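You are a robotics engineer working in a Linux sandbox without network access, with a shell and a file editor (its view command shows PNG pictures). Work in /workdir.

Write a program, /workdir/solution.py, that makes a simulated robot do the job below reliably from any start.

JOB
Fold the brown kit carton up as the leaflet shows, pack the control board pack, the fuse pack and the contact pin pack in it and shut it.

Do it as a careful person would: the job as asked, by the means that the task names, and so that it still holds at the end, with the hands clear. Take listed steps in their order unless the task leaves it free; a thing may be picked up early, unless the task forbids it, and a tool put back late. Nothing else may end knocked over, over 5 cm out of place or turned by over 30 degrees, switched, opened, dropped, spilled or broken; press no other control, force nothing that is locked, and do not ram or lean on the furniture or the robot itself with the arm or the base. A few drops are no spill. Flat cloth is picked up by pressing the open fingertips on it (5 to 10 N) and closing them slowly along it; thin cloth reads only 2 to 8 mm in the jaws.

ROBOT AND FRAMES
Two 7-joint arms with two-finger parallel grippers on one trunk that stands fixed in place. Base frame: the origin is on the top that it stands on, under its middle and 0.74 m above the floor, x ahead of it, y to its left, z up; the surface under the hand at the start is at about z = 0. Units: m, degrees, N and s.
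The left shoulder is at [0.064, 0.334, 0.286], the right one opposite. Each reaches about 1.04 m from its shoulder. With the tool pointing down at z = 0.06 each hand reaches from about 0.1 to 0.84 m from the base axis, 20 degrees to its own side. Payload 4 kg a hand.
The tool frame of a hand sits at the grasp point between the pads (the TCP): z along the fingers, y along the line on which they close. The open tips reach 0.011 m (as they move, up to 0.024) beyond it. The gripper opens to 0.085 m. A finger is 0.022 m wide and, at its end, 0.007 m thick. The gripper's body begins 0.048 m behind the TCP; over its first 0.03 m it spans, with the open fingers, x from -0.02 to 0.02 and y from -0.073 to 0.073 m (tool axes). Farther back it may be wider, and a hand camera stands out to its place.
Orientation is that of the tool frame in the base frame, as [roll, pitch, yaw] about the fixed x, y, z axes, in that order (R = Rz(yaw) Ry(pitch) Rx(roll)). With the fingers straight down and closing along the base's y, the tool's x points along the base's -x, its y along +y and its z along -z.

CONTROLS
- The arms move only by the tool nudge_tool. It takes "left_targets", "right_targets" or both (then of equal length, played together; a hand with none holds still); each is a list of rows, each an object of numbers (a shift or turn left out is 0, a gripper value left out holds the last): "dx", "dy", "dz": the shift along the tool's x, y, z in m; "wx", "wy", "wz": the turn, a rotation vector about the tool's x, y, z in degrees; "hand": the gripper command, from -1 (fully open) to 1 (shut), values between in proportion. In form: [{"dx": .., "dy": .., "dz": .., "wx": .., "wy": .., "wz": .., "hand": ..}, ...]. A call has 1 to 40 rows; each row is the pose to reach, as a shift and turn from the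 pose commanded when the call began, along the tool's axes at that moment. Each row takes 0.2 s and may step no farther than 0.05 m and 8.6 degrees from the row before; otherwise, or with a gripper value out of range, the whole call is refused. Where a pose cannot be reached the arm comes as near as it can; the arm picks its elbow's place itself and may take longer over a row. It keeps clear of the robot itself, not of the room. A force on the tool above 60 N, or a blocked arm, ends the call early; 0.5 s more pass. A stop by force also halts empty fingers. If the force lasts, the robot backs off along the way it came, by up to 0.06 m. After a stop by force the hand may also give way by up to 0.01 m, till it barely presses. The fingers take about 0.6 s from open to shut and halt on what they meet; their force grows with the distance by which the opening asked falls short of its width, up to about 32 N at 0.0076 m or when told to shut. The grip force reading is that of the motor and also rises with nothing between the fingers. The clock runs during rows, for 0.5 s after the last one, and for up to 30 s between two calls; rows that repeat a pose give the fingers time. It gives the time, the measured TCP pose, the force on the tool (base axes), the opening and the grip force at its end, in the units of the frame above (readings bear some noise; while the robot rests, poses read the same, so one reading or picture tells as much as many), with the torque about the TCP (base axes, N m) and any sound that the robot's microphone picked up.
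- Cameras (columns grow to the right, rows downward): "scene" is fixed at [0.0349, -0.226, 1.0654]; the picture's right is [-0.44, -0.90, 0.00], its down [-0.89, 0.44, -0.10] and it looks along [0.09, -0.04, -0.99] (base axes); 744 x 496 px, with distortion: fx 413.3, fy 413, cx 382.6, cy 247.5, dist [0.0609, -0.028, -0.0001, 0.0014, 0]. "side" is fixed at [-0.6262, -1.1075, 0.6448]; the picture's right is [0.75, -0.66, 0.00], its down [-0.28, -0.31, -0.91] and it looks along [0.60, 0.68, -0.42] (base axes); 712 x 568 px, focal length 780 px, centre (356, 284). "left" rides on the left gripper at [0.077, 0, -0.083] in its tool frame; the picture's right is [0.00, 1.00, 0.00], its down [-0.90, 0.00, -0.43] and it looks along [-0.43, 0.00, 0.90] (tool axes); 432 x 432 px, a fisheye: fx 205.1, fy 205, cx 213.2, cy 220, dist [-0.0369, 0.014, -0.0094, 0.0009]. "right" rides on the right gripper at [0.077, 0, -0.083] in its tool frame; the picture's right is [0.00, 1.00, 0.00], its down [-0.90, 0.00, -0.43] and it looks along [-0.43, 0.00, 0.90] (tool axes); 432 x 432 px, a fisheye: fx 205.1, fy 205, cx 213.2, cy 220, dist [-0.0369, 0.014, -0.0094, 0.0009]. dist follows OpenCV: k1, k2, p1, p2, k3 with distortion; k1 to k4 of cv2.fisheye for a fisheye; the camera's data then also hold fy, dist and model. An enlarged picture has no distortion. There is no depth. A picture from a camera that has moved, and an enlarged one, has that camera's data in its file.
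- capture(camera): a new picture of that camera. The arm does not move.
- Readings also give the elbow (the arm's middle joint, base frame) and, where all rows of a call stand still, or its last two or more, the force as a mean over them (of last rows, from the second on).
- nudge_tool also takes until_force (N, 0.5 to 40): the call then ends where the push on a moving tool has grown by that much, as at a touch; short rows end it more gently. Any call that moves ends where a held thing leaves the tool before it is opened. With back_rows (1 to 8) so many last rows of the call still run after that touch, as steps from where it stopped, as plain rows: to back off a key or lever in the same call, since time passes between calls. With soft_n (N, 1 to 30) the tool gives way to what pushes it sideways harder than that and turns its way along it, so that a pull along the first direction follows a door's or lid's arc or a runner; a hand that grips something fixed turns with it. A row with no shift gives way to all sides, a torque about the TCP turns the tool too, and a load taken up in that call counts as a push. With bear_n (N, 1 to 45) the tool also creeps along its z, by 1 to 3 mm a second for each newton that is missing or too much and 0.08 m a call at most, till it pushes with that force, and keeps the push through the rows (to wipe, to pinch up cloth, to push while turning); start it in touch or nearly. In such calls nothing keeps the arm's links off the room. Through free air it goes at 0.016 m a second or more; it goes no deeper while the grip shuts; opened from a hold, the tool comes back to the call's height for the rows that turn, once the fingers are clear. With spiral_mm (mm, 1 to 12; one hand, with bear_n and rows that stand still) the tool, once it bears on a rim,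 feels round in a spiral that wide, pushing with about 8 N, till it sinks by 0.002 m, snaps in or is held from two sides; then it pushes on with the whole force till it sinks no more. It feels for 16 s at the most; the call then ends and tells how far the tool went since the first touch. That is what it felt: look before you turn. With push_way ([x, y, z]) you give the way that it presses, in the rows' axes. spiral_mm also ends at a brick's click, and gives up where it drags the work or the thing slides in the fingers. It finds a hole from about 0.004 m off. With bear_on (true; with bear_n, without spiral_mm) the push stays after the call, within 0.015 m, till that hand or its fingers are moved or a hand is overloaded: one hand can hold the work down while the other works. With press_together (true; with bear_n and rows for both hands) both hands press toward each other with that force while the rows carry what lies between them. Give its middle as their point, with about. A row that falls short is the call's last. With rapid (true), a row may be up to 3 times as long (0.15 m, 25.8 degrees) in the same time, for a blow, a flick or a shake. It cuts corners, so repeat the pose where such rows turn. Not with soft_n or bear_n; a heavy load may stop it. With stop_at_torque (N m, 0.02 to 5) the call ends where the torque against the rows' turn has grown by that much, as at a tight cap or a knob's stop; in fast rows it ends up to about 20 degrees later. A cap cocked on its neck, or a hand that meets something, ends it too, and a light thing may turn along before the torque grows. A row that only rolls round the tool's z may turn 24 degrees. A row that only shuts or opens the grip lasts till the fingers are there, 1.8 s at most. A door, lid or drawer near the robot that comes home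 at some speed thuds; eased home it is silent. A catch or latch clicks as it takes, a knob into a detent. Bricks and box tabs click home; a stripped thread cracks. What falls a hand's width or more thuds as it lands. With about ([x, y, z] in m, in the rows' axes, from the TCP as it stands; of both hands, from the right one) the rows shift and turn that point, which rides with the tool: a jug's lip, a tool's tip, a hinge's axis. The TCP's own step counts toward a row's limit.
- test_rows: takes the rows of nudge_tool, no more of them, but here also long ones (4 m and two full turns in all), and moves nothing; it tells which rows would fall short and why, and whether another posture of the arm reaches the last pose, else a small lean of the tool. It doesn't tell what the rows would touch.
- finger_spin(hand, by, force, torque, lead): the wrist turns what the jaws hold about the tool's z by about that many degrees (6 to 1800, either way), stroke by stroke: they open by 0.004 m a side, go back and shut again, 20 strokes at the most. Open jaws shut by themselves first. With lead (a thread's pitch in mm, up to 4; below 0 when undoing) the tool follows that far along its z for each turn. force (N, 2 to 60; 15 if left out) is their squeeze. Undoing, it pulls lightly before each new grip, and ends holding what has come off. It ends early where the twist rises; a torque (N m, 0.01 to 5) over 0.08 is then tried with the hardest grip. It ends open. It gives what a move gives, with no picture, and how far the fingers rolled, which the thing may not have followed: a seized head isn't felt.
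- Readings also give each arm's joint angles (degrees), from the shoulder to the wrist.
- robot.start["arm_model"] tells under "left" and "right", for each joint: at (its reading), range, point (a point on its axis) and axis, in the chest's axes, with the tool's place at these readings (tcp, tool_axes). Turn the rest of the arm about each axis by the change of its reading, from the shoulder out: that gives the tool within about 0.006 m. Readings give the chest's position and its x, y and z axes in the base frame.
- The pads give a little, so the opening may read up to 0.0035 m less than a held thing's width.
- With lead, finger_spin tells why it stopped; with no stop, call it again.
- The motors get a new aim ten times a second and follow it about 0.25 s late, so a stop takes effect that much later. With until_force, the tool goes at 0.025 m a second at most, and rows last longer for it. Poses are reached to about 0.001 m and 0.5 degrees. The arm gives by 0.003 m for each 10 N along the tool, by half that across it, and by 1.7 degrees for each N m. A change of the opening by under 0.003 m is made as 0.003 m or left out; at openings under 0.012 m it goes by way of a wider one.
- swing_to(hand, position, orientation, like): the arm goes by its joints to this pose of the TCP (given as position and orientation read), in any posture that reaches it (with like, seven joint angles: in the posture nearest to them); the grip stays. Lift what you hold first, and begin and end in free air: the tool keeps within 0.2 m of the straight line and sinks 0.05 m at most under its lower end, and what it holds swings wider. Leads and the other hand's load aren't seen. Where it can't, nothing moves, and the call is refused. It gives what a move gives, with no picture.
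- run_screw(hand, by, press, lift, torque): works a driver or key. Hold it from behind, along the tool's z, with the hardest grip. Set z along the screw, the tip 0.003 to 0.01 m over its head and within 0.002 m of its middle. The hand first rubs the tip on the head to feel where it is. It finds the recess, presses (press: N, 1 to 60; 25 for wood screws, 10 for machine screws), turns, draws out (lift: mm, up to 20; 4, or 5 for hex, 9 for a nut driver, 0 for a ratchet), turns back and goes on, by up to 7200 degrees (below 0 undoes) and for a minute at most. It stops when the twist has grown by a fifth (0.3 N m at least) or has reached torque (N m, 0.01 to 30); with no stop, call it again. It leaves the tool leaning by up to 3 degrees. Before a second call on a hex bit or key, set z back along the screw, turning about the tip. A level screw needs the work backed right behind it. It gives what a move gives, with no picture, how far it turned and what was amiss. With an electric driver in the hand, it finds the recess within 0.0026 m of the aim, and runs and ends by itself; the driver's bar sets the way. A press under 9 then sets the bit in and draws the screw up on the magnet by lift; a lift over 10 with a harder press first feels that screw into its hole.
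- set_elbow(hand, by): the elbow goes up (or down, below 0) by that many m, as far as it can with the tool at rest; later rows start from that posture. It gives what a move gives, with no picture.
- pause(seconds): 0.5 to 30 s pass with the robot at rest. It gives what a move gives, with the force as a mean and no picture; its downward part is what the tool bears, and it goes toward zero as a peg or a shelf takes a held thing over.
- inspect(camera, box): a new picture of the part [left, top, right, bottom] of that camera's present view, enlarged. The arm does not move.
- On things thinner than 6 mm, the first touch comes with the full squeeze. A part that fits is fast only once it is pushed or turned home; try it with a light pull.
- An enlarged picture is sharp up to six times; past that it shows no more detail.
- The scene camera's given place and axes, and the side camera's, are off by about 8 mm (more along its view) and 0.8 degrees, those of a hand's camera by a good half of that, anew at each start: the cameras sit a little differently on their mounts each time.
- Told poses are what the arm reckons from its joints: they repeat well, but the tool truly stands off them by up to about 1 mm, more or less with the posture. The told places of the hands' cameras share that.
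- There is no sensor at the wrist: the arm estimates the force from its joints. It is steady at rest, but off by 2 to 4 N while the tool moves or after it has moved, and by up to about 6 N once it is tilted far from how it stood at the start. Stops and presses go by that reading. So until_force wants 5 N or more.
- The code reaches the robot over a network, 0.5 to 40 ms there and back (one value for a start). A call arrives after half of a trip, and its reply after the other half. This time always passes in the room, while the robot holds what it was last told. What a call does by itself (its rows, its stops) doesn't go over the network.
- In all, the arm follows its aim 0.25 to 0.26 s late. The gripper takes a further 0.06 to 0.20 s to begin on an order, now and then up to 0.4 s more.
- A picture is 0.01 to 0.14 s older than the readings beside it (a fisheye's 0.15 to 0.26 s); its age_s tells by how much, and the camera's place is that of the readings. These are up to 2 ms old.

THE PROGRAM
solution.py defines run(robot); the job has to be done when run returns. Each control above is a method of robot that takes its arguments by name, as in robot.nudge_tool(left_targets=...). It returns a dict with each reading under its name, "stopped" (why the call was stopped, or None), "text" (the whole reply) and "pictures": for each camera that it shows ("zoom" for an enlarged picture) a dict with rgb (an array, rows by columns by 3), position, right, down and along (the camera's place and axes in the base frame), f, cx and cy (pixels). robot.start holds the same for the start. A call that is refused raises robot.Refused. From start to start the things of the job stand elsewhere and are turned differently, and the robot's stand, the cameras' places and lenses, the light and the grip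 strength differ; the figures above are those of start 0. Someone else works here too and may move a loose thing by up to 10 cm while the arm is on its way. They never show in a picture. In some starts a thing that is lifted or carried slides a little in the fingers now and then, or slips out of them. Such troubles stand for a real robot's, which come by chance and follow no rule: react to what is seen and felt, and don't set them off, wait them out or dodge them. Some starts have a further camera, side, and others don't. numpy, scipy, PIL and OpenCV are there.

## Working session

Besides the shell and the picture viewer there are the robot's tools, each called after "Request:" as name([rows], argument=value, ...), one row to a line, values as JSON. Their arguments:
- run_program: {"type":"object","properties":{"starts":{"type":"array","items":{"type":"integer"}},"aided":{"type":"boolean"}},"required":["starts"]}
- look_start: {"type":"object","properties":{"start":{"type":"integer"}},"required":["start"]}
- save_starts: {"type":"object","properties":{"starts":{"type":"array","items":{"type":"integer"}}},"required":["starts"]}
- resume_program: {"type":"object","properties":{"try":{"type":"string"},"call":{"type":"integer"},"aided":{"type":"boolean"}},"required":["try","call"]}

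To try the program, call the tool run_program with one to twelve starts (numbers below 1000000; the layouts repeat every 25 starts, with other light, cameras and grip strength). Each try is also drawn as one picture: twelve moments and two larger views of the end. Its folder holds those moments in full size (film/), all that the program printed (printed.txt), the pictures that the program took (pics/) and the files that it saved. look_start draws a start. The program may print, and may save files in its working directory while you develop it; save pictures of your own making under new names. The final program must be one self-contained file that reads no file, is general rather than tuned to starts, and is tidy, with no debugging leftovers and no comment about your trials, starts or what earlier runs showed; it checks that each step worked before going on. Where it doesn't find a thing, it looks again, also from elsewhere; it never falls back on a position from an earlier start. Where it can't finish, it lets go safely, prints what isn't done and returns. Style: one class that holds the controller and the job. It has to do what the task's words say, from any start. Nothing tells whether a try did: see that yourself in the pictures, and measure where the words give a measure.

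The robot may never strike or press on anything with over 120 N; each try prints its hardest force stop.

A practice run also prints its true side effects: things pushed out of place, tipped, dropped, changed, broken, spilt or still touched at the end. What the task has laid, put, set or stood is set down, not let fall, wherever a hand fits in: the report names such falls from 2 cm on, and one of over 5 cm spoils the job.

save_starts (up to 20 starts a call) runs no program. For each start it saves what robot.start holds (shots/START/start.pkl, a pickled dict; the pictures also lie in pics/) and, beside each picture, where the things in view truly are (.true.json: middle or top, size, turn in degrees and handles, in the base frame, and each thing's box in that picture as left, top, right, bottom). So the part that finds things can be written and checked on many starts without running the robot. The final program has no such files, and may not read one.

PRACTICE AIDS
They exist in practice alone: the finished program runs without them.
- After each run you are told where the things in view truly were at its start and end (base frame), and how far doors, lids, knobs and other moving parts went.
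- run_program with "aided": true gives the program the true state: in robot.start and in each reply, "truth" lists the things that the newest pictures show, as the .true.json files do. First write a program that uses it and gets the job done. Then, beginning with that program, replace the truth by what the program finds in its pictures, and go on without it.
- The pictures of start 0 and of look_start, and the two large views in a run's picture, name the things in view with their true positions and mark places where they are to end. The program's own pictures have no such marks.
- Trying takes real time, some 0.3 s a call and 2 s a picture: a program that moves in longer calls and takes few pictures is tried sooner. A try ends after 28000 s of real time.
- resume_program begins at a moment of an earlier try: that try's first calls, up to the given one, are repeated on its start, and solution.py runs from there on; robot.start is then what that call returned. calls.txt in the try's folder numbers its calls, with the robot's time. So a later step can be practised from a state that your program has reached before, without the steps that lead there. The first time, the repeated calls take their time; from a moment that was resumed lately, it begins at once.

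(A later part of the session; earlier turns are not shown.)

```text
truly, at the end (base frame, m): brown kit carton middle [0.185, -0.124, 0.002], turned -169.0 degrees; control board pack middle [0.149, -0.119, 0.013], turned 101.0 degrees; brown kit carton inside top [0.186, -0.126, 0.003], turned -169.0 degrees; fuse pack middle [0.227, -0.162, 0.012], turned 11.0 degrees; contact pin pack middle [0.218, -0.097, 0.012], turned -79.0 degrees; clipboard middle [0.461, 0.234, 0.009], turned -88.0 degrees; leaflet middle [0.392, -0.149, 0.133], turned -75.0 degrees; brown kit carton left front ear middle [0.232, -0.04, 0.026], turned to 89.6 degrees (shut 90.0, open 0.0); brown kit carton left back ear middle [0.263, -0.184, 0.026], turned to 89.4 degrees (shut 90.0, open 0.0); brown kit carton back wall middle [0.2, -0.2, 0.026], turned to 87.5 degrees (shut 90.0, open 0.0); brown kit carton lid middle [0.187, -0.131, 0.047], turned to 94.8 degrees (shut 90.0, open 0.0); brown kit carton right back ear middle [0.136, -0.208, 0.026], turned to 89.4 degrees (shut 90.0, open 0.0); brown kit carton wall top middle [0.171, -0.052, 0.05], turned to 87.9 degrees (shut 90.0, open 0.0); brown kit carton left side middle [0.275, -0.106, 0.026], turned to 89.6 degrees (shut 90.0, open 0.0); brown kit carton left lid wing middle [0.272, -0.112, 0.028], turned to 89.8 degrees (shut 90.0, open 0.0); brown kit carton front wall middle [0.171, -0.048, 0.026], turned to 89.4 degrees (shut 90.0, open 0.0)
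truly, parts that move: brown kit carton left back ear turns from 90 (shut) to 0 (open) degrees: 0 at the start, -59.4 to 145.2 on the way, 89.4 at the end; brown kit carton left side turns from 90 (shut) to 0 (open) degrees: 0 at the start, 0 to 155 on the way, 89.6 at the end; brown kit carton left front ear turns from 90 (shut) to 0 (open) degrees: -0 at the start, -59.5 to 144.9 on the way, 89.6 at the end; brown kit carton front wall turns from 90 (shut) to 0 (open) degrees: -0 at the start, -2.7 to 90.6 on the way, 89.4 at the end; brown kit carton wall top turns from 90 (shut) to 0 (open) degrees: -0 at the start, -0 to 90.2 on the way, 87.9 at the end; brown kit carton back wall turns from 90 (shut) to 0 (open) degrees: -0 at the start, -4.3 to 90.5 on the way, 87.5 at the end; brown kit carton left lid wing turns from 90 (shut) to 0 (open) degrees: 0 at the start, 0 to 165.5 on the way, 89.8 at the end; brown kit carton lid turns from 90 (shut) to 0 (open) degrees: 0 at the start, -0.5 to 94.8 on the way, 94.8 at the end

start 175: the program ran to its end; ended at 1620 s after 1030 calls; force stops 0; side effects: none; picture: runs/086_start175/film.png
truly, at the start (base frame, m): brown kit carton middle [0.041, -0.162, 0.002], turned 162.0 degrees; control board pack middle [0.078, -0.583, 0.01], turned 160.0 degrees; brown kit carton inside top [0.041, -0.163, 0.003], turned 162.0 degrees; fuse pack middle [0.21, -0.624, 0.009], turned -76.0 degrees; contact pin pack middle [0.181, 0.044, 0.009], turned -155.0 degrees; leaflet middle [0.388, -0.327, 0.133], turned -109.0 degrees; clipboard middle [0.46, 0.23, 0.009], turned -87.0 degrees; tape dispenser middle [0.53, -0.73, 0.036], turned -80.0 degrees
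truly, at the end (base frame, m): brown kit carton middle [0.196, 0.084, 0.002], turned -178.0 degrees; control board pack middle [0.162, 0.098, 0.013], turned -88.0 degrees; brown kit carton inside top [0.197, 0.082, 0.003], turned -178.0 degrees; fuse pack middle [0.232, 0.042, 0.012], turned 2.0 degrees; contact pin pack middle [0.234, 0.105, 0.012], turned -88.0 degrees; brown kit carton wall top middle [0.193, 0.158, 0.05], turned to 89.0 degrees (shut 90.0, open 0.0); brown kit carton lid middle [0.197, 0.077, 0.048], turned to 93.8 degrees (shut 90.0, open 0.0); brown kit carton left front ear middle [0.256, 0.16, 0.026], turned to 89.6 degrees (shut 90.0, open 0.0); brown kit carton front wall middle [0.193, 0.161, 0.026], turned to 89.4 degrees (shut 90.0, open 0.0); brown kit carton back wall middle [0.2, 0.006, 0.026], turned to 87.5 degrees (shut 90.0, open 0.0); brown kit carton inner wall middle [0.194, 0.154, 0.026], turned to 90.2 degrees (shut 90.0, open 0.0); brown kit carton lid flap middle [0.194, 0.149, 0.027], turned to 85.9 degrees (shut 90.0, open 0.0); brown kit carton left back ear middle [0.264, 0.013, 0.026], turned to 89.4 degrees (shut 90.0, open 0.0); brown kit carton left lid wing middle [0.282, 0.083, 0.03], turned to 95.0 degrees (shut 90.0, open 0.0); brown kit carton right back ear middle [0.135, 0.008, 0.026], turned to 89.4 degrees (shut 90.0, open 0.0); brown kit carton left side middle [0.288, 0.088, 0.026], turned to 89.4 degrees (shut 90.0, open 0.0)
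truly, parts that move: brown kit carton left front ear turns from 90 (shut) to 0 (open) degrees: -0 at the start, -60.5 to 144.1 on the way, 89.6 at the end; brown kit carton left side turns from 90 (shut) to 0 (open) degrees: 0 at the start, 0 to 155.3 on the way, 89.4 at the end; brown kit carton left back ear turns from 90 (shut) to 0 (open) degrees: 0 at the start, -60.5 to 145 on the way, 89.4 at the end; brown kit carton back wall turns from 90 (shut) to 0 (open) degrees: -0 at the start, -5.6 to 90.5 on the way, 87.5 at the end; brown kit carton front wall turns from 90 (shut) to 0 (open) degrees: -0 at the start, -0.3 to 90.6 on the way, 89.4 at the end; brown kit carton wall top turns from 90 (shut) to 0 (open) degrees: -0 at the start, -0 to 90.6 on the way, 89 at the end; brown kit carton left lid wing turns from 90 (shut) to 0 (open) degrees: 0 at the start, 0 to 162.2 on the way, 95 at the end; brown kit carton inner wall turns from 90 (shut) to 0 (open) degrees: -0 at the start, -0 to 121.3 on the way, 90.2 at the end

start 161: the program ran to its end; ended at 1373 s after 813 calls; force stops 0; side effects: none; picture: runs/086_start161/film.png
truly, at the start (base frame, m): brown kit carton middle [0.151, -0.158, 0.002], turned 177.0 degrees; control board pack middle [0.261, -0.596, 0.01], turned 170.0 degrees; brown kit carton inside top [0.151, -0.159, 0.003], turned 177.0 degrees; fuse pack middle [0.097, -0.561, 0.009], turned -22.0 degrees; contact pin pack middle [0.071, 0.087, 0.009], turned -2.0 degrees; leaflet middle [0.382, -0.257, 0.133], turned -92.0 degrees; tape dispenser middle [0.53, -0.73, 0.036], turned -80.0 degrees; clipboard middle [0.46, 0.23, 0.009], turned -87.0 degrees; brown kit carton left front ear middle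 [0.273, -0.062, 0.002], turned to -0.0 degrees (shut 90.0, open 0.0); brown kit carton lid flap middle [0.135, -0.445, 0.002], turned to 0.0 degrees (shut 90.0, open 0.0); brown kit carton left side middle [0.267, -0.164, 0.002], turned to 0.0 degrees (shut 90.0, open 0.0)
truly, at the end (base frame, m): brown kit carton middle [0.24, -0.117, 0.002], turned -170.0 degrees; control board pack middle [0.204, -0.111, 0.013], turned -80.0 degrees; brown kit carton inside top [0.24, -0.119, 0.003], turned -170.0 degrees; fuse pack middle [0.282, -0.158, 0.012], turned -170.0 degrees; contact pin pack middle [0.276, -0.094, 0.012], turned -80.0 degrees; brown kit carton lid flap middle [0.261, -0.235, 0.192], turned to 52.5 degrees (shut 90.0, open 0.0); brown kit carton left lid wing middle [0.344, -0.203, 0.114], turned to 89.6 degrees (shut 90.0, open 0.0); brown kit carton lid middle [0.261, -0.236, 0.108], turned to 32.7 degrees (shut 90.0, open 0.0); brown kit carton right lid wing middle [0.175, -0.235, 0.114], turned to 96.2 degrees (shut 90.0, open 0.0); leaflet middle [0.443, -0.252, 0.133], turned -89.0 degrees; brown kit carton left side middle [0.33, -0.101, 0.026], turned to 89.0 degrees (shut 90.0, open 0.0); brown kit carton left front ear middle [0.288, -0.034, 0.026], turned to 89.6 degrees (shut 90.0, open 0.0); brown kit carton left back ear middle [0.317, -0.18, 0.026], turned to 85.9 degrees (shut 90.0, open 0.0); brown kit carton back wall middle [0.256, -0.209, 0.019], turned to 47.7 degrees (shut 90.0, open 0.0); clipboard middle [0.464, 0.238, 0.009], turned -89.0 degrees; brown kit carton right back ear middle [0.189, -0.203, 0.026], turned to 85.9 degrees (shut 90.0, open 0.0)
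truly, parts that move: brown kit carton left front ear turns from 90 (shut) to 0 (open) degrees: -0 at the start, -60.7 to 145.9 on the way, 89.6 at the end; brown kit carton lid flap turns from 90 (shut) to 0 (open) degrees: 0 at the start, 0 to 93.4 on the way, 52.5 at the end; brown kit carton left side turns from 90 (shut) to 0 (open) degrees: 0 at the start, 0 to 155.3 on the way, 89 at the end; brown kit carton inner wall turns from 90 (shut) to 0 (open) degrees: 0 at the start, 0 to 120 on the way, 93.9 at the end; brown kit carton wall top turns from 90 (shut) to 0 (open) degrees: -0 at the start, -0 to 86 on the way, 85.2 at the end; brown kit carton front wall turns from 90 (shut) to 0 (open) degrees: -0 at the start, -1.7 to 90.5 on the way, 89.4 at the end; brown kit carton left back ear turns from 90 (shut) to 0 (open) degrees: 0 at the start, -60.7 to 146.8 on the way, 85.9 at the end; brown kit carton right front ear turns from 90 (shut) to 0 (open) degrees: -0 at the start, -49.7 to 143.8 on the way, 89.6 at the end

start 169: the program ran to its end; ended at 1491 s after 933 calls; force stops 0; side effects: none; picture: runs/086_start169/film.png
truly, at the start (base frame, m): brown kit carton middle [0.051, -0.16, 0.002], turned -163.0 degrees; control board pack middle [-0.002, -0.598, 0.01], turned -15.0 degrees; brown kit carton inside top [0.051, -0.162, 0.003], turned -163.0 degrees; fuse pack middle [0.235, -0.619, 0.009], turned 3.0 degrees; contact pin pack middle [0.083, 0.113, 0.009], turned -160.0 degrees; leaflet middle [0.395, -0.202, 0.133], turned -102.0 degrees; tape dispenser middle [0.53, -0.73, 0.036], turned -80.0 degrees; brown kit carton left side middle [0.161, -0.127, 0.002], turned to 0.0 degrees (shut 90.0, open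 0.0); brown kit carton left front ear middle [0.132, -0.029, 0.002], turned to -0.0 degrees (shut 90.0, open 0.0); clipboard middle [0.46, 0.23, 0.009], turned -87.0 degrees; brown kit carton left back ear middle [0.19, -0.223, 0.002], turned to 0.0 degrees (shut 90.0, open 0.0); brown kit carton lid flap middle [0.133, -0.435, 0.002], turned to 0.0 degrees (shut 90.0, open 0.0)
truly, at the end (base frame, m): brown kit carton middle [0.211, -0.084, 0.002], turned 170.0 degrees; control board pack middle [0.18, -0.065, 0.013], turned 80.0 degrees; brown kit carton inside top [0.21, -0.085, 0.003], turned 170.0 degrees; contact pin pack middle [0.253, -0.071, 0.012], turned 79.0 degrees; leaflet middle [0.385, -0.202, 0.133], turned -103.0 degrees; brown kit carton lid middle [0.21, -0.091, 0.047], turned to 94.8 degrees (shut 90.0, open 0.0); brown kit carton left back ear middle [0.262, -0.167, 0.026], turned to 89.4 degrees (shut 90.0, open 0.0); brown kit carton back wall middle [0.197, -0.16, 0.026], turned to 87.5 degrees (shut 90.0, open 0.0); brown kit carton left lid wing middle [0.296, -0.104, 0.028], turned to 89.3 degrees (shut 90.0, open 0.0); brown kit carton left side middle [0.301, -0.1, 0.026], turned to 89.6 degrees (shut 90.0, open 0.0); brown kit carton wall top middle [0.224, -0.011, 0.05], turned to 86.5 degrees (shut 90.0, open 0.0); brown kit carton right back ear middle [0.134, -0.145, 0.026], turned to 89.4 degrees (shut 90.0, open 0.0); brown kit carton left front ear middle [0.285, -0.022, 0.026], turned to 89.6 degrees (shut 90.0, open 0.0); brown kit carton right lid wing middle [0.126, -0.074, 0.028], turned to 95.2 degrees (shut 90.0, open 0.0); brown kit carton inner wall middle [0.223, -0.015, 0.026], turned to 92.8 degrees (shut 90.0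, open 0.0); brown kit carton lid flap middle [0.222, -0.02, 0.024], turned to 84.7 degrees (shut 90.0, open 0.0)
truly, parts that move: brown kit carton left side turns from 90 (shut) to 0 (open) degrees: 0 at the start, 0 to 155.8 on the way, 89.6 at the end; brown kit carton left front ear turns from 90 (shut) to 0 (open) degrees: -0 at the start, -62.2 to 143.3 on the way, 89.6 at the end; brown kit carton left back ear turns from 90 (shut) to 0 (open) degrees: 0 at the start, -62.1 to 145.4 on the way, 89.4 at the end; brown kit carton lid flap turns from 90 (shut) to 0 (open) degrees: 0 at the start, 0 to 104.9 on the way, 84.7 at the end; brown kit carton left lid wing turns from 90 (shut) to 0 (open) degrees: 0 at the start, 0 to 161.2 on the way, 89.3 at the end; brown kit carton back wall turns from 90 (shut) to 0 (open) degrees: -0 at the start, -1 to 90.5 on the way, 87.5 at the end; brown kit carton lid turns from 90 (shut) to 0 (open) degrees: 0 at the start, -0.7 to 94.8 on the way, 94.8 at the end; brown kit carton front wall turns from 90 (shut) to 0 (open) degrees: -0 at the start, -1.4 to 90.6 on the way, 89.4 at the end

start 153: the program ran to its end; ended at 1418 s after 861 calls; force stops 1, the hardest at 64 N; side effects: none; picture: runs/086_start153/film.png
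truly, at the start (base frame, m): brown kit carton middle [0.081, 0.158, 0.002], turned -11.0 degrees; control board pack middle [0.25, 0.544, 0.01], turned 97.0 degrees; brown kit carton inside top [0.082, 0.159, 0.003], turned -11.0 degrees; fuse pack middle [0.115, 0.582, 0.009], turned 85.0 degrees; contact pin pack middle [0.217, -0.206, 0.009], turned 161.0 degrees; brown kit carton right side middle [0.195, 0.135, 0.002], turned to 0.0 degrees (shut 90.0, open 0.0); brown kit carton right front ear middle [0.175, 0.035, 0.002], turned to -0.0 degrees (shut 90.0, open 0.0); brown kit carton right back ear middle [0.214, 0.233, 0.002], turned to 0.0 degrees (shut 90.0, open 0.0); brown kit carton right lid wing middle [0.223, 0.333, 0.002], turned to 0.0 degrees (shut 90.0, open 0.0); brown kit carton lid flap middle [0.137, 0.439, 0.002], turned to 0.0 degrees (shut 90.0, open 0.0)
truly, at the end (base frame, m): brown kit carton middle [0.252, 0.213, 0.002], turned -5.0 degrees; control board pack middle [0.215, 0.203, 0.013], turned -95.0 degrees; brown kit carton inside top [0.252, 0.214, 0.003], turned -5.0 degrees; fuse pack middle [0.292, 0.232, 0.012], turned -11.0 degrees; contact pin pack middle [0.285, 0.178, 0.012], turned 79.0 degrees; brown kit carton lid middle [0.252, 0.22, 0.055], turned to 88.4 degrees (shut 90.0, open 0.0); brown kit carton wall top middle [0.245, 0.139, 0.05], turned to 86.2 degrees (shut 90.0, open 0.0); brown kit carton lid flap middle [0.246, 0.148, 0.041], turned to 90.0 degrees (shut 90.0, open 0.0); brown kit carton front wall middle [0.245, 0.136, 0.026], turned to 89.4 degrees (shut 90.0, open 0.0); brown kit carton inner wall middle [0.246, 0.143, 0.026], turned to 92.9 degrees (shut 90.0, open 0.0); brown kit carton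 right front ear middle [0.308, 0.134, 0.026], turned to 89.6 degrees (shut 90.0, open 0.0); brown kit carton back wall middle [0.259, 0.29, 0.026], turned to 87.0 degrees (shut 90.0, open 0.0); brown kit carton right back ear middle [0.323, 0.28, 0.026], turned to 89.3 degrees (shut 90.0, open 0.0); brown kit carton right lid wing middle [0.338, 0.208, 0.037], turned to 93.3 degrees (shut 90.0, open 0.0); brown kit carton right side middle [0.343, 0.205, 0.026], turned to 89.1 degrees (shut 90.0, open 0.0); brown kit carton left back ear middle [0.194, 0.292, 0.026], turned to 89.3 degrees (shut 90.0, open 0.0)
truly, parts that move: brown kit carton right side turns from 90 (shut) to 0 (open) degrees: 0 at the start, 0 to 152.7 on the way, 89.1 at the end; brown kit carton right front ear turns from 90 (shut) to 0 (open) degrees: -0 at the start, -51.4 to 145.3 on the way, 89.6 at the end; brown kit carton right back ear turns from 90 (shut) to 0 (open) degrees: 0 at the start, -51.4 to 145.6 on the way, 89.3 at the end; brown kit carton right lid wing turns from 90 (shut) to 0 (open) degrees: 0 at the start, 0 to 163 on the way, 93.3 at the end; brown kit carton lid flap turns from 90 (shut) to 0 (open) degrees: 0 at the start, 0 to 103.3 on the way, 90 at the end; brown kit carton lid turns from 90 (shut) to 0 (open) degrees: 0 at the start, -0.5 to 91.7 on the way, 88.4 at the end; brown kit carton back wall turns from 90 (shut) to 0 (open) degrees: -0 at the start, -4.7 to 87 on the way, 87 at the end; brown kit carton front wall turns from 90 (shut) to 0 (open) degrees: -0 at the start, -0.8 to 90.6 on the way, 89.4 at the end

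start 164: the program ran to its end; ended at 1261 s after 787 calls; force stops 0; side effects: none; picture: runs/086_start164/film.png
truly, at the start (base frame, m): brown kit carton middle [0.109, 0.172, 0.002], turned -14.0 degrees; control board pack middle [0.103, 0.686, 0.01], turned -178.0 degrees; brown kit carton inside top [0.109, 0.174, 0.003], turned -14.0 degrees; fuse pack middle [0.251, 0.509, 0.009], turned 12.0 degrees; contact pin pack middle [0.281, 0.031, 0.009], turned 92.0 degrees; brown kit carton right front ear middle [0.196, 0.045, 0.002], turned to -0.0 degrees (shut 90.0, open 0.0); brown kit carton right side middle [0.221, 0.144, 0.002], turned to 0.0 degrees (shut 90.0, open 0.0); brown kit carton right back ear middle [0.246, 0.241, 0.002], turned to 0.0 degrees (shut 90.0, open 0.0); brown kit carton lid flap middle [0.18, 0.451, 0.002], turned to 0.0 degrees (shut 90.0, open 0.0); brown kit carton right lid wing middle [0.26, 0.34, 0.002], turned to 0.0 degrees (shut 90.0, open 0.0); brown kit carton front wall middle [0.084, 0.075, 0.002], turned to -0.0 degrees (shut 90.0, open 0.0); brown kit carton wall top middle [0.078, 0.048, 0.002], turned to -0.0 degrees (shut 90.0, open 0.0); brown kit carton inner wall middle [0.071, 0.022, 0.002], turned to 0.0 degrees (shut 90.0, open 0.0); brown kit carton lid middle [0.157, 0.363, 0.002], turned to 0.0 degrees (shut 90.0, open 0.0); brown kit carton back wall middle [0.134, 0.27, 0.002], turned to -0.0 degrees (shut 90.0, open 0.0)
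truly, at the end (base frame, m): brown kit carton middle [0.243, 0.131, 0.002], turned -7.0 degrees; control board pack middle [0.208, 0.121, 0.013], turned 83.0 degrees; brown kit carton inside top [0.244, 0.133, 0.003], turned -7.0 degrees; fuse pack middle [0.282, 0.175, 0.012], turned 173.0 degrees; contact pin pack middle [0.279, 0.108, 0.012], turned 83.0 degrees; brown kit carton wall top middle [0.235, 0.058, 0.05], turned to 85.1 degrees (shut 90.0, open 0.0); brown kit carton lid middle [0.244, 0.138, 0.048], turned to 93.6 degrees (shut 90.0, open 0.0); brown kit carton right front ear middle [0.297, 0.051, 0.026], turned to 89.6 degrees (shut 90.0, open 0.0); brown kit carton front wall middle [0.234, 0.055, 0.026], turned to 89.4 degrees (shut 90.0, open 0.0); brown kit carton back wall middle [0.252, 0.209, 0.026], turned to 87.5 degrees (shut 90.0, open 0.0); brown kit carton inner wall middle [0.235, 0.062, 0.027], turned to 94.0 degrees (shut 90.0, open 0.0); brown kit carton lid flap middle [0.236, 0.067, 0.027], turned to 86.1 degrees (shut 90.0, open 0.0); brown kit carton right back ear middle [0.316, 0.197, 0.026], turned to 89.4 degrees (shut 90.0, open 0.0); brown kit carton right lid wing middle [0.33, 0.126, 0.03], turned to 90.1 degrees (shut 90.0, open 0.0); brown kit carton right side middle [0.334, 0.121, 0.026], turned to 89.4 degrees (shut 90.0, open 0.0); brown kit carton left front ear middle [0.173, 0.066, 0.026], turned to 89.6 degrees (shut 90.0, open 0.0)
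truly, parts that move: brown kit carton right front ear turns from 90 (shut) to 0 (open) degrees: -0 at the start, -51.7 to 145.3 on the way, 89.6 at the end; brown kit carton right side turns from 90 (shut) to 0 (open) degrees: 0 at the start, 0 to 152.8 on the way, 89.4 at the end; brown kit carton right back ear turns from 90 (shut) to 0 (open) degrees: 0 at the start, -51.7 to 146 on the way, 89.4 at the end; brown kit carton lid flap turns from 90 (shut) to 0 (open) degrees: 0 at the start, 0 to 103.1 on the way, 86.1 at the end; brown kit carton right lid wing turns from 90 (shut) to 0 (open) degrees: 0 at the start, -1 to 163.3 on the way, 90.1 at the end; brown kit carton front wall turns from 90 (shut) to 0 (open) degrees: -0 at the start, -0.6 to 90.6 on the way, 89.4 at the end; brown kit carton wall top turns from 90 (shut) to 0 (open) degrees: -0 at the start, -0 to 86.2 on the way, 85.1 at the end; brown kit carton inner wall turns from 90 (shut) to 0 (open) degrees: 0 at the start, 0 to 117 on the way, 94 at the end

start 167: the program ran to its end; ended at 1239 s after 787 calls; force stops 0; side effects: none; picture: runs/086_start167/film.png
truly, at the start (base frame, m): brown kit carton middle [0.057, -0.159, 0.002], turned -14.0 degrees; control board pack middle [0.149, 0.223, 0.01], turned 136.0 degrees; brown kit carton inside top [0.058, -0.157, 0.003], turned -14.0 degrees; fuse pack middle [-0.004, 0.254, 0.009], turned -169.0 degrees; contact pin pack middle [0.214, -0.361, 0.009], turned -15.0 degrees; brown kit carton right lid wing middle [0.208, 0.009, 0.002], turned to 0.0 degrees (shut 90.0, open 0.0); brown kit carton right back ear middle [0.194, -0.09, 0.002], turned to 0.0 degrees (shut 90.0, open 0.0); brown kit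 carton right side middle [0.17, -0.187, 0.002], turned to 0.0 degrees (shut 90.0, open 0.0); brown kit carton lid middle [0.106, 0.032, 0.002], turned to 0.0 degrees (shut 90.0, open 0.0); brown kit carton back wall middle [0.082, -0.061, 0.002], turned to 0.0 degrees (shut 90.0, open 0.0); brown kit carton lid flap middle [0.128, 0.12, 0.002], turned to 0.0 degrees (shut 90.0, open 0.0); brown kit carton right front ear middle [0.144, -0.286, 0.002], turned to -0.0 degrees (shut 90.0, open 0.0)
truly, at the end (base frame, m): brown kit carton middle [0.242, 0.152, 0.002], turned -1.0 degrees; control board pack middle [0.207, 0.139, 0.013], turned -91.0 degrees; brown kit carton inside top [0.242, 0.154, 0.003], turned -1.0 degrees; fuse pack middle [0.276, 0.197, 0.012], turned -1.0 degrees; contact pin pack middle [0.28, 0.131, 0.012], turned 90.0 degrees; brown kit carton wall top middle [0.24, 0.079, 0.05], turned to 89.3 degrees (shut 90.0, open 0.0); brown kit carton lid middle [0.242, 0.16, 0.048], turned to 93.9 degrees (shut 90.0, open 0.0); brown kit carton front wall middle [0.24, 0.076, 0.026], turned to 89.4 degrees (shut 90.0, open 0.0); brown kit carton right front ear middle [0.303, 0.078, 0.026], turned to 89.6 degrees (shut 90.0, open 0.0); brown kit carton back wall middle [0.243, 0.23, 0.026], turned to 87.5 degrees (shut 90.0, open 0.0); brown kit carton inner wall middle [0.241, 0.083, 0.026], turned to 89.8 degrees (shut 90.0, open 0.0); brown kit carton lid flap middle [0.241, 0.087, 0.026], turned to 85.8 degrees (shut 90.0, open 0.0); brown kit carton right back ear middle [0.308, 0.225, 0.026], turned to 89.4 degrees (shut 90.0, open 0.0); brown kit carton right lid wing middle [0.329, 0.155, 0.029], turned to 90.0 degrees (shut 90.0, open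 0.0); brown kit carton right side middle [0.333, 0.151, 0.026], turned to 89.5 degrees (shut 90.0, open 0.0); brown kit carton left front ear middle [0.178, 0.08, 0.026], turned to 89.6 degrees (shut 90.0, open 0.0)
truly, parts that move: brown kit carton right lid wing turns from 90 (shut) to 0 (open) degrees: 0 at the start, 0 to 161.3 on the way, 90 at the end; brown kit carton right back ear turns from 90 (shut) to 0 (open) degrees: 0 at the start, -53.1 to 144.7 on the way, 89.4 at the end; brown kit carton right side turns from 90 (shut) to 0 (open) degrees: 0 at the start, 0 to 153.1 on the way, 89.5 at the end; brown kit carton lid turns from 90 (shut) to 0 (open) degrees: 0 at the start, -0.5 to 93.9 on the way, 93.9 at the end; brown kit carton back wall turns from 90 (shut) to 0 (open) degrees: 0 at the start, -3.5 to 90.5 on the way, 87.5 at the end; brown kit carton lid flap turns from 90 (shut) to 0 (open) degrees: 0 at the start, 0 to 104.4 on the way, 85.8 at the end; brown kit carton right front ear turns from 90 (shut) to 0 (open) degrees: -0 at the start, -53.1 to 145.8 on the way, 89.6 at the end; brown kit carton left lid wing turns from 90 (shut) to 0 (open) degrees: 0 at the start, 0 to 163.4 on the way, 95.7 at the end

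start 171: the program ran to its end; ended at 1230 s after 737 calls; force stops 0; side effects: none; picture: runs/086_start171/film.png
truly, at the start (base frame, m): brown kit carton middle [0.143, -0.172, 0.002], turned 3.0 degrees; control board pack middle [0.07, 0.226, 0.01], turned -89.0 degrees; brown kit carton inside top [0.143, -0.17, 0.003], turned 3.0 degrees; fuse pack middle [0.29, 0.155, 0.009], turned 168.0 degrees; contact pin pack middle [0.209, -0.434, 0.009], turned 177.0 degrees; brown kit carton right back ear middle [0.253, -0.066, 0.002], turned to 0.0 degrees (shut 90.0, open 0.0); brown kit carton right side middle [0.259, -0.166, 0.002], turned to 0.0 degrees (shut 90.0, open 0.0); brown kit carton right lid wing middle [0.238, 0.033, 0.002], turned to 0.0 degrees (shut 90.0, open 0.0); brown kit carton right front ear middle [0.264, -0.268, 0.002], turned to -0.0 degrees (shut 90.0, open 0.0)
truly, at the end (base frame, m): brown kit carton middle [0.244, 0.166, 0.002], turned -2.0 degrees; control board pack middle [0.212, 0.155, 0.013], turned 88.0 degrees; brown kit carton inside top [0.244, 0.167, 0.003], turned -2.0 degrees; fuse pack middle [0.28, 0.213, 0.012], turned 178.0 degrees; contact pin pack middle [0.283, 0.145, 0.012], turned -91.0 degrees; brown kit carton wall top middle [0.242, 0.092, 0.05], turned to 85.9 degrees (shut 90.0, open 0.0); brown kit carton lid middle [0.245, 0.173, 0.048], turned to 93.8 degrees (shut 90.0, open 0.0); brown kit carton front wall middle [0.242, 0.089, 0.026], turned to 89.4 degrees (shut 90.0, open 0.0); brown kit carton right front ear middle [0.305, 0.091, 0.026], turned to 89.6 degrees (shut 90.0, open 0.0); brown kit carton back wall middle [0.246, 0.243, 0.026], turned to 87.5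 degrees (shut 90.0, open 0.0); brown kit carton inner wall middle [0.242, 0.096, 0.026], turned to 93.2 degrees (shut 90.0, open 0.0); brown kit carton lid flap middle [0.243, 0.1, 0.027], turned to 85.9 degrees (shut 90.0, open 0.0); brown kit carton right back ear middle [0.311, 0.237, 0.026], turned to 89.5 degrees (shut 90.0, open 0.0); brown kit carton right lid wing middle [0.332, 0.168, 0.03], turned to 89.6 degrees (shut 90.0, open 0.0); brown kit carton right side middle [0.336, 0.163, 0.026], turned to 89.4 degrees (shut 90.0, open 0.0); brown kit carton left back ear middle [0.182, 0.241, 0.026], turned to 89.5 degrees (shut 90.0, open 0.0)
truly, parts that move: brown kit carton right back ear turns from 90 (shut) to 0 (open) degrees: 0 at the start, -56.6 to 145.1 on the way, 89.5 at the end; brown kit carton right side turns from 90 (shut) to 0 (open) degrees: 0 at the start, 0 to 154.2 on the way, 89.4 at the end; brown kit carton right lid wing turns from 90 (shut) to 0 (open) degrees: 0 at the start, 0 to 161.6 on the way, 89.6 at the end; brown kit carton right front ear turns from 90 (shut) to 0 (open) degrees: -0 at the start, -56.7 to 146.4 on the way, 89.6 at the end; brown kit carton lid flap turns from 90 (shut) to 0 (open) degrees: 0 at the start, 0 to 105.4 on the way, 85.9 at the end; brown kit carton lid turns from 90 (shut) to 0 (open) degrees: 0 at the start, -0.3 to 93.8 on the way, 93.8 at the end; brown kit carton back wall turns from 90 (shut) to 0 (open) degrees: -0 at the start, -3.8 to 90.5 on the way, 87.5 at the end; brown kit carton front wall turns from 90 (shut) to 0 (open) degrees: -0 at the start, -0.4 to 90.5 on the way, 89.4 at the end

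start 185: the program ran to its end; ended at 1673 s after 1015 calls; force stops 0; side effects: none; picture: runs/086_start185/film.png
truly, at the start (base frame, m): brown kit carton middle [0.034, -0.142, 0.002], turned -177.0 degrees; control board pack middle [0.175, -0.568, 0.01], turned 13.0 degrees; brown kit carton inside top [0.034, -0.144, 0.003], turned -177.0 degrees; fuse pack middle [-0.006, -0.602, 0.009], turned -30.0 degrees; contact pin pack middle [0.001, 0.183, 0.009], turned -53.0 degrees; leaflet middle [0.33, -0.131, 0.133], turned -93.0 degrees; tape dispenser middle [0.43, -0.73, 0.036], turned -80.0 degrees; brown kit carton left front ear middle [0.144, -0.034, 0.002], turned to -0.0 degrees (shut 90.0, open 0.0); clipboard middle [0.36, 0.23, 0.009], turned -87.0 degrees; brown kit carton left side middle [0.149, -0.136, 0.002], turned to 0.0 degrees (shut 90.0, open 0.0); brown kit carton left back ear middle [0.154, -0.236, 0.002], turned to 0.0 degrees (shut 90.0, open 0.0); brown kit carton left lid wing middle [0.148, -0.336, 0.002], turned to 0.0 degrees (shut 90.0, open 0.0)
truly, at the end (base frame, m): brown kit carton middle [0.123, -0.163, 0.002], turned 169.0 degrees; control board pack middle [0.093, -0.141, 0.013], turned 79.0 degrees; brown kit carton inside top [0.122, -0.165, 0.003], turned 169.0 degrees; fuse pack middle [0.148, -0.215, 0.012], turned -12.0 degrees; contact pin pack middle [0.164, -0.149, 0.012], turned -102.0 degrees; clipboard middle [0.365, 0.239, 0.009], turned -89.0 degrees; leaflet middle [0.324, -0.131, 0.133], turned -91.0 degrees; brown kit carton wall top middle [0.137, -0.091, 0.05], turned to 86.1 degrees (shut 90.0, open 0.0); brown kit carton lid middle [0.121, -0.17, 0.046],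 turned to 95.1 degrees (shut 90.0, open 0.0); brown kit carton left front ear middle [0.198, -0.103, 0.026], turned to 89.6 degrees (shut 90.0, open 0.0); brown kit carton inner wall middle [0.136, -0.095, 0.026], turned to 93.1 degrees (shut 90.0, open 0.0); brown kit carton left lid wing middle [0.206, -0.184, 0.028], turned to 93.2 degrees (shut 90.0, open 0.0); brown kit carton front wall middle [0.137, -0.088, 0.026], turned to 89.4 degrees (shut 90.0, open 0.0); brown kit carton left side middle [0.213, -0.18, 0.026], turned to 89.7 degrees (shut 90.0, open 0.0); brown kit carton lid flap middle [0.135, -0.099, 0.023], turned to 84.6 degrees (shut 90.0, open 0.0); brown kit carton right front ear middle [0.075, -0.079, 0.026], turned to 89.6 degrees (shut 90.0, open 0.0)
truly, parts that move: brown kit carton left front ear turns from 90 (shut) to 0 (open) degrees: -0 at the start, -64 to 145 on the way, 89.6 at the end; brown kit carton left side turns from 90 (shut) to 0 (open) degrees: 0 at the start, 0 to 156.3 on the way, 89.7 at the end; brown kit carton left back ear turns from 90 (shut) to 0 (open) degrees: 0 at the start, -64 to 144.8 on the way, 89.5 at the end; brown kit carton left lid wing turns from 90 (shut) to 0 (open) degrees: 0 at the start, 0 to 159.3 on the way, 93.2 at the end; brown kit carton front wall turns from 90 (shut) to 0 (open) degrees: -0 at the start, -0.2 to 90.6 on the way, 89.4 at the end; brown kit carton wall top turns from 90 (shut) to 0 (open) degrees: -0 at the start, -0.3 to 87.4 on the way, 86.1 at the end; brown kit carton inner wall turns from 90 (shut) to 0 (open) degrees: 0 at the start, 0 to 121 on the way, 93.1 at the end; brown kit carton back wall turns from 90 (shut) to 0 (open) degrees: -0 at the start, -3.5 to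 90.6 on the way, 87.5 at the end
```

```bash
cd /workdir/runs; for s in 210 170; do echo "=== $s"; grep -v "^   w" 086_start$s/log.txt | cut -c1-230 | tail -32; done
```

```text
=== 210
#60 t129 c26  survey [ 0.034 -0.142] 3 err [ 0.5 -0.6] -0.2  shots13
#75 t160 c27 leaflet from [ 0.235 -0.126] -3.6 aim [ 0.31  -0.132] -0.0 seen [ 0.298 -0.134] -0.5 true [ 0.298 -0.133] 0.0 tilt 0
#93 t200 c28 leaflet from [ 0.298 -0.134] -0.5 aim [ 0.304 -0.422] 0.0 seen [ 0.29  -0.413] -0.4 true [ 0.29  -0.417] 0.0 tilt 0
#93 t200 c31 station far side [ 0.15  -0.075] 0 
#109 t226 c32  moved14 [ 0.146 -0.094] 2 err [0.1 0.2] -0.2  
#124 t244 c35 == far side r 0.1 0.0 v c0.8 pin -0.06,0.00 0.4 -0.4 u c2.2
#156 t302 c36  track [ 0.148 -0.077] 1 err [0.3 1. ] -0.1 {'far side': (91, 91), 'far front ear': (-33, -32), 'far back ear': (-30, -32)} 
#156 t302 c43 station near side [ 0.18  -0.145] -12 
#175 t340 c45  moved12 [ 0.171 -0.142] -6 err [0.7 0.2] -0.2  
#190 t356 c47 == near side l -0.1 -0.0 v c0.7 pin 0.06,0.00 -0.4 0.4 v c2.4
#221 t416 c49  track [ 0.178 -0.145] -10 err [-1.4  0.5] -0.3 {'near side': (91, 90), 'near front ear': (-29, -31), 'near back ear': (-28, -31)} 
#221 t416 c52 == far front ear r 0.0 0.0 v c0.7 pin -0.03,0.04 0.5 0.0 v c1.3
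#244 t451 c53  track [ 0.179 -0.147] -10 err [2.  1.4] -0.1 {'far front ear': (84, 84)} 
#244 t451 c71 station far back ear [ 0.15  -0.055] -21 
#262 t497 c72  moved21 [ 0.138 -0.073] -13 err [-0.1  0.3] -0.0  
#276 t515 c73  moved8 [ 0.148 -0.059] -18 err [0.3 0.1] -0.2  
#290 t530 c74  moved5 [ 0.147 -0.059] -19 err [0.6 0.2] -0.1  
#290 t530 c76 == far back ear l 0.0 0.0 v c1.4 pin 0.03,-0.04 0.5 0.0 v c2.1
#316 t574 c78  track [ 0.147 -0.058] -19 err [0.8 0.4] -0.3 {'far back ear': (85, 84)} 
#316 t574 c82 station near front ear [ 0.225 -0.085] -21 
Stopped, since an arm finds no free way to its work. Not done: folding the near front ear, folding the near back ear, folding the inner, folding the front, folding the rim, folding the flap, folding the near wing, folding the far 
#334 t638 c103 leaflet from [ 0.29  -0.413] -0.4 aim [ 0.256 -0.232] -2.4 seen [ 0.251 -0.237] -1.0 true [ 0.248 -0.238] 0.0 tilt 0
Stopped, since the leaflet does not get back to its place. Not done: putting the leaflet back.
#335 t639 c103 END
=== 170
#345 t578 c75  track [ 0.24 -0.02] -10 err [-0.1  1.5] -0.2 {'near front ear': (86, 84)} 
#345 t578 c77 == near back ear l 0.0 0.0 v c0.7 pin 0.00,-0.10 -0.4 -0.4 v c1.6
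#354 t590 c77  track [ 0.24 -0.02] -10 err [-0.   2.7] 0.2  
#369 t612 c78  track [ 0.24 -0.02] -10 err [-0.3  0.7] 0.3 {'near back ear': (85, 84)} 
#370 t612 c81 station inner [ 0.21  -0.045] 0 
#388 t641 c82  moved9 [ 0.216 -0.049] -4 err [0.2 0.4] 0.0  
#402 t656 c84 == inner l 0.0 -0.1 u c1.8 pin 0.00,0.04 -0.3 0.0 v c0.5
#431 t703 c85  track [ 0.212 -0.047] -1 err [0.8 0.6] -0.1 {'inner': (43, 47)} 
#431 t703 c90 station inner [ 0.24  -0.085] -12 
#448 t729 c91  moved9 [ 0.234 -0.087] -8 err [1.1 0.2] 0.2  
#462 t743 c93 == inner l 0.0 0.0 v c0.5 pin 0.00,0.15 -0.5 0.0 u c2.6
#491 t783 c94  track [ 0.239 -0.086] -11 err [ 0.7 -0.4] 0.2 {'inner': (63, 68)} 
#491 t783 c94 == front l 0.0 -0.1 u c0.3
#511 t821 c95  track [ 0.238 -0.086] -10 err [0.9 0.7] -0.0 {'front': (49, 48)} 
#511 t821 c95 == rim l 0.0 -0.1 v c0.4
  #523 pause ['heard: click, click']
#530 t852 c96  track [ 0.238 -0.085] -11 err [ 0.5 -0.2] 0.4 {'front': (89, 89), 'rim': (85, 87), 'inner': (95, 92)} 
#531 t852 c98 station flap [0.24  0.075] -12 
#548 t882 c100  moved12 [0.246 0.054] -8 err [0.5 0.4] 0.2  
#562 t896 c100  moved7 [0.24  0.073] -9 err [0.7 0.1] 0.1  
  #572 nudge_tool ['stopped in row 3 (left hand): the held thing left the tool; the commanded pose is now the measured one']
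#577 t910 c104 == flap r -0.0 0.4 u c3.0 pin 0.00,0.00 0.0 0.0 v c0.5
#616 t979 c105  track [0.241 0.074] -11 err [-0.1  0.8] 0.0 {'flap': (51, 51)} 
#616 t979 c105 == near wing l -0.1 0.0 v c0.8 pin 0.05,0.21 -0.5 0.0 u c0.6
#645 t1031 c106  track [0.241 0.074] -11 err [-0.2  0.8] 0.2 {'near wing': (97, 96)} 
#645 t1031 c116 station far wing [0.21  0.085] 0 
#663 t1065 c117  moved5 [0.215 0.084] -3 err [2.7 1.5] -0.0  
#663 t1065 c127 station far wing [0.21  0.085] 0 
#663 t1065 c136 station far wing [0.21  0.085] 0 
Stopped, since the two hands cannot both reach the carton. Not done: folding the far wing, folding the back, making room to shut the carton, packing the control board pack, packing the fuse pack, packing the contact pin pack, shut
Stopped, since the leaflet does not get back to its place. Not done: putting the leaflet back.
#665 t1087 c137 END
```

```bash
cd /workdir/runs; for s in 161 153; do echo "=== $s"; sed -n '/== back/,$p' 086_start$s/log.txt | cut -c1-200 | tail -70; done; grep -H "ABORT" 086*/log.txt
```

```text
=== 161
#627 t1064 c125 == back r 0.0 0.0 u c2.3 pin -0.04,-0.08 -0.0 0.5 u c1.2
#673 t1147 c131  track [ 0.233 -0.126] 3 err [2.3 1.1] 0.2 {'back': (44, 38), 'lid': (-8, 0), 'far wing': (99, 90)} shots5
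#693 t1183 c137  track [ 0.233 -0.126] 3 err [ 1.1 -0.1] 0.2 {'back': (44, 38)} 
#699 t1192 c138 packed board [-33. -13.]
#713 t1212 c144 low route 0.32 None [ 0.1  -0.56] [ 0.27 -0.17]
#721 t1229 c145  track [ 0.233 -0.126] 3 err [2.3 0.5] 0.0 {'back': (44, 38), 'lid': (-7, 0), 'far wing': (99, 90)} 
#727 t1237 c145 packed fuse [34. 47.]
#749 t1272 c149  track [ 0.233 -0.126] 3 err [2.5 0. ] 0.1 {'back': (44, 38), 'far wing': (99, 90)} 
#755 t1281 c149 packed pin [ 39. -19.]
#755 t1281 c150 == lid r -0.4 -0.3 v c3.2 pin 0.03,-0.08 -0.2 0.6 u c0.4
#765 t1297 c151  track [ 0.233 -0.126] 3 err [ 1.9 -0.2] 0.5 {'lid': (-7, 0), 'far wing': (97, 90)} 
#772 t1303 c151  track [ 0.232 -0.126] 3 err [ 1.8 -0.8] 0.4 {'lid': (-6, 0), 'far wing': (96, 90)} 
#772 t1303 c151 ABORT KIND 3 angles 44.97881228731215 -6.341846349123045
   w [999, 0, 52] [-1.8 -0.9] -0.4   #774 t1304 c151 r tip [  9.8 321.5  44.3] lag [ 0.1  0.5 -0.3] F [2. 1. 2.] w 0.0848 
   w [90, 49, 52] [-1.7 -1.1] -0.3   #776 t1311 c151 r tip [ 14.   36.3 113.7] lag [-0.2  0.   0. ] F [2. 3. 3.] w 0.0848 
   w [90, 65, 52] [-1.7 -0.7] -0.3   #778 t1313 c151 r tip [13.6 19.5 89. ] lag [-0.6 -0.4  0.5] F [2. 2. 3.] w 0.0848 
   w [90, 64, 52] [-1.7 -0.5] -0.2   #780 t1315 c151 r tip [11.  42.3 70.1] lag [-0.2  0.2  0.6] F [3. 3. 3.] w 0.0848 
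#780 t1315 c151 TROUBLE forced
#797 t1335 c164 TRACK FAILED the carton is not to be seen as it should be
Stopped, since the carton is not to be seen as it should be. Not done: shutting the carton, setting the carton clear.
#812 t1372 c164 leaflet from [ 0.407 -0.256] 0.3 aim [ 0.35  -0.255] -0.8 seen [ 0.35  -0.255] 0.5 true [ 0.347 -0.254] 1.0 tilt 0
Stopped, since the leaflet does not get back to its place. Not done: putting the leaflet back.
#813 t1373 c164 END
=== 153
#555 t972 c104 == back l -0.0 -0.3 u c1.6 pin -0.04,-0.08 0.0 0.6 u c0.5
#596 t1027 c112  moved17 [0.246 0.187] -1 err [ 0.3 -0.9] 0.0 {'back': (1, -1), 'lid': (40, 42), 'far wing': (97, 89)} shots6
#596 t1027 c113 == back l 0.0 0.2 u c2.2 pin -0.04,-0.08 0.0 0.6 u c0.2
#605 t1046 c114  track [0.246 0.187] -1 err [0.4 2.1] -0.1 {'far wing': (96, 89)} 
#612 t1052 c114  track [0.246 0.187] -1 err [1.  1.7] -0.0 {'far wing': (96, 89)} 
#635 t1086 c122  moved19 [0.251 0.209] -5 err [ 0.5 -1.5] 0.1 {'back': (1, 0), 'lid': (39, 42), 'far wing': (96, 90)} shots6
#635 t1086 c123 == back l 0.0 0.2 u c3.0 pin -0.04,-0.08 0.0 0.6 u c-0.2
#644 t1108 c123  track [0.251 0.209] -5 err [0.8 1. ] 0.2 {'far wing': (95, 90)} 
#672 t1145 c129  moved7 [0.252 0.219] -6 err [ 0.5 -1.1] -0.2 {'back': (37, 23), 'lid': (31, 48), 'far wing': (94, 89)} shots5
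#692 t1185 c134  track [0.252 0.219] -6 err [-0.7  1.1] -0.0 {'back': (38, 23)} 
#698 t1193 c134 packed board [-35. -12.]
#711 t1213 c142 low route 0.32 None [0.12 0.59] [ 0.2 -0. ]
  pack err fuse left [0.  0.5] -2.3
#722 t1237 c142 aside fuse [ 0.2 -0. ]
  pack err fuse scene [-0.6  5.6] -1.4
#744 t1266 c143  track [0.252 0.219] -6 err [1.2 0.7] -0.1 {'back': (36, 23), 'lid': (32, 48)} 
#750 t1275 c143 packed fuse [34. 46.]
#763 t1292 c147 low route 0.32 None [0.26 0.7 ] [0.29 0.19]
#771 t1306 c148  track [0.252 0.219] -6 err [-0.3  0.9] -0.2 {'back': (36, 23), 'lid': (32, 48)} 
#777 t1314 c148 packed pin [ 38. -20.]
#777 t1314 c149 == lid l -0.2 -0.3 v c2.6 pin 0.03,-0.08 0.0 0.6 u c-0.4
#788 t1332 c149  track [0.252 0.219] -6 err [0.4 1.7] -0.1 {'lid': (32, 48)} 
#795 t1338 c149  track [0.252 0.219] -6 err [0.2 2.6] 0.0 {'lid': (32, 48)} 
#795 t1338 c149 ABORT KIND 0 angles 34.07561548294775 32.01102171329653
   w [999, 48, 53] [ 0.1 -2.6] -0.0   #797 t1339 c149 l tip [ 19.1 272.2  95.8] lag [ 0.3 -0.4  0.6] F [ 1. -1.  4.] w 0.0853 
  #798 nudge_tool ['stopped in row 21 (left hand): the force on the tool passed its limit at 64 N (the readings are from after the stop); the commanded pose is now the measured one']
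   w [32, 75, 53] [-0.2 -1.9] -0.2   #799 t1344 c149 l tip [ 21.5 126.2 126.8] lag [0. 0. 0.] F [ 1. -0.  2.] w 0.0853 SHORT
#799 t1344 c149 TROUBLE a hand was stopped on its way
#813 t1359 c155  track [0.252 0.22 ] -6 err [-0.  -0.5] 0.1 {'back': (27, 26), 'lid': (50, 51), 'flap': (55, 53)} shots5
#813 t1359 c155 == lid l -0.2 -0.3 v c3.7 pin 0.03,-0.08 0.0 0.6 u c-0.3
#827 t1381 c156  track [0.252 0.22 ] -5 err [0.2 2.6] -0.1  
   w [26, 51, 999] [ 0.1 -2.5] 0.1   #829 t1382 c156 l tip [ 34.7 217.9  10.2] lag [-0.6  8.  10.4] F [-5. 12. 29.] w 0.0853 
   w [81, 61, 53] [ 0.1 -2.6] 0.2   #831 t1388 c156 l tip [ 16.8  34.  108.6] lag [0.2 0.1 0.8] F [ 1. -2.  2.] w 0.0857 
   w [85, 71, 53] [-0.  -2.4] 0.1   #833 t1389 c156 l tip [16.7 20.3 86. ] lag [0.1 0.4 0.2] F [ 1. -1.  2.] w 0.0853 
   w [85, 70, 53] [-0.  -2.4] 0.1   #835 t1392 c156 l tip [15.6 42.6 66.8] lag [0.3 0.5 0.3] F [1. 3. 0.] w 0.0853 
   w [84, 70, 53] [ 0.1 -3.6] 0.1   #837 t1393 c156 r tip [  30.  -116.9   68.3] lag [-0.   0.  -0.3] F [-2.  3. -2.] w 0.0 
   w [84, 70, 53] [-0.4 -4.2] 0.0   #839 t1394 c156 l tip [15.2 41.6 67. ] lag [-0.1 -0.4  0.5] F [ 1. -1.  3.] w 0.0853 
   w [84, 70, 53] [-0.4 -4.2] 0.0   #841 t1396 c156 r tip [ 30.2 -96.1 106.6] lag [ 0.3 -0.2 -0.4] F [-1.  1. -1.] w 0.0 
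   w [84, 70, 103] [ 0.2 -3. ] 0.3   #843 t1399 c156 r tip [ 30.8 -67.6  84.4] lag [ 0.8 -2.3 -1.2] F [-0. -3. -2.] w 0.0 
   w [86, 84, 102] [ 0.3 -0.5] 0.6   #845 t1402 c156 l tip [17.1 40.3 53.1] lag [0.7 0.6 0.7] F [ 2. -0.  2.] w 0.0853 
  #845 t1402 c156 r tip [ 30.8 -72.5  54.5] lag [ 0.8 -1.9 -1.1] F [ 1. -3. -0.] w 0.0 
   w [86, 83, 92] [ 0.4 -1.5] 0.6   #847 t1404 c156 r tip [  29.8 -121.1  105.9] lag [-0.3 -0.6  0.3] F [-0.  2. -2.] w 0.0 
   w [87, 86, 91] [ 0.4 -4.2] 0.4   #849 t1405 c156 l tip [17.1 36.3 47.9] lag [0.5 0.2 0.9] F [0. 3. 5.] w 0.0853 
   w [87, 89, 90] [ 0.5 -5.7] 0.3   #851 t1406 c156 l tip [18.5 33.4 45.7] lag [0.9 0.7 6.8] F [-0.  3. 20.] w 0.086 
   w [87, 88, 90] [ 0.5 -5.2] 0.4   #854 t1414 c156 l tip [ 18.   37.8 126.9] lag [ 0.5 -0.1  0.4] F [ 3. -3. -0.] w 0.0853 
#858 t1416 c157  moved5 [0.252 0.213] -5 err [-0.2  0. ] -0.3 {'back': (88, 87), 'lid': (88, 88), 'flap': (91, 90)} 
#861 t1418 c157 END
086_start153/log.txt:#795 t1338 c149 ABORT KIND 0 angles 34.07561548294775 32.01102171329653
086_start158/log.txt:#953 t1550 c182 ABORT KIND 0 angles 36.556581602376326 2.28371282052726
086_start161/log.txt:#772 t1303 c151 ABORT KIND 3 angles 44.97881228731215 -6.341846349123045
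086_start164/log.txt:#718 t1168 c123 ABORT KIND 1 angles 31.10872414399692 12.346785446302082
086_start167/log.txt:#712 t1148 c116 ABORT KIND 3 angles 37.709839720635024 -0.38368761459780865
086_start169/log.txt:#824 t1346 c166 ABORT KIND 3 angles 36.86701724750699 0.5366841183145218
086_start171/log.txt:#668 t1139 c110 ABORT KIND 1 angles 40.201918537218255 12.209426277436759
086_start172/log.txt:#911 t1474 c167 ABORT KIND 3 angles 42.101136921700714 -4.936020408709092
086_start175/log.txt:#955 t1526 c187 ABORT KIND 3 angles 33.66982958874027 -1.3409623357446903
086_start185/log.txt:#905 t1509 c163 ABORT KIND 1 angles 29.20054830948936 4.852526177433386
```

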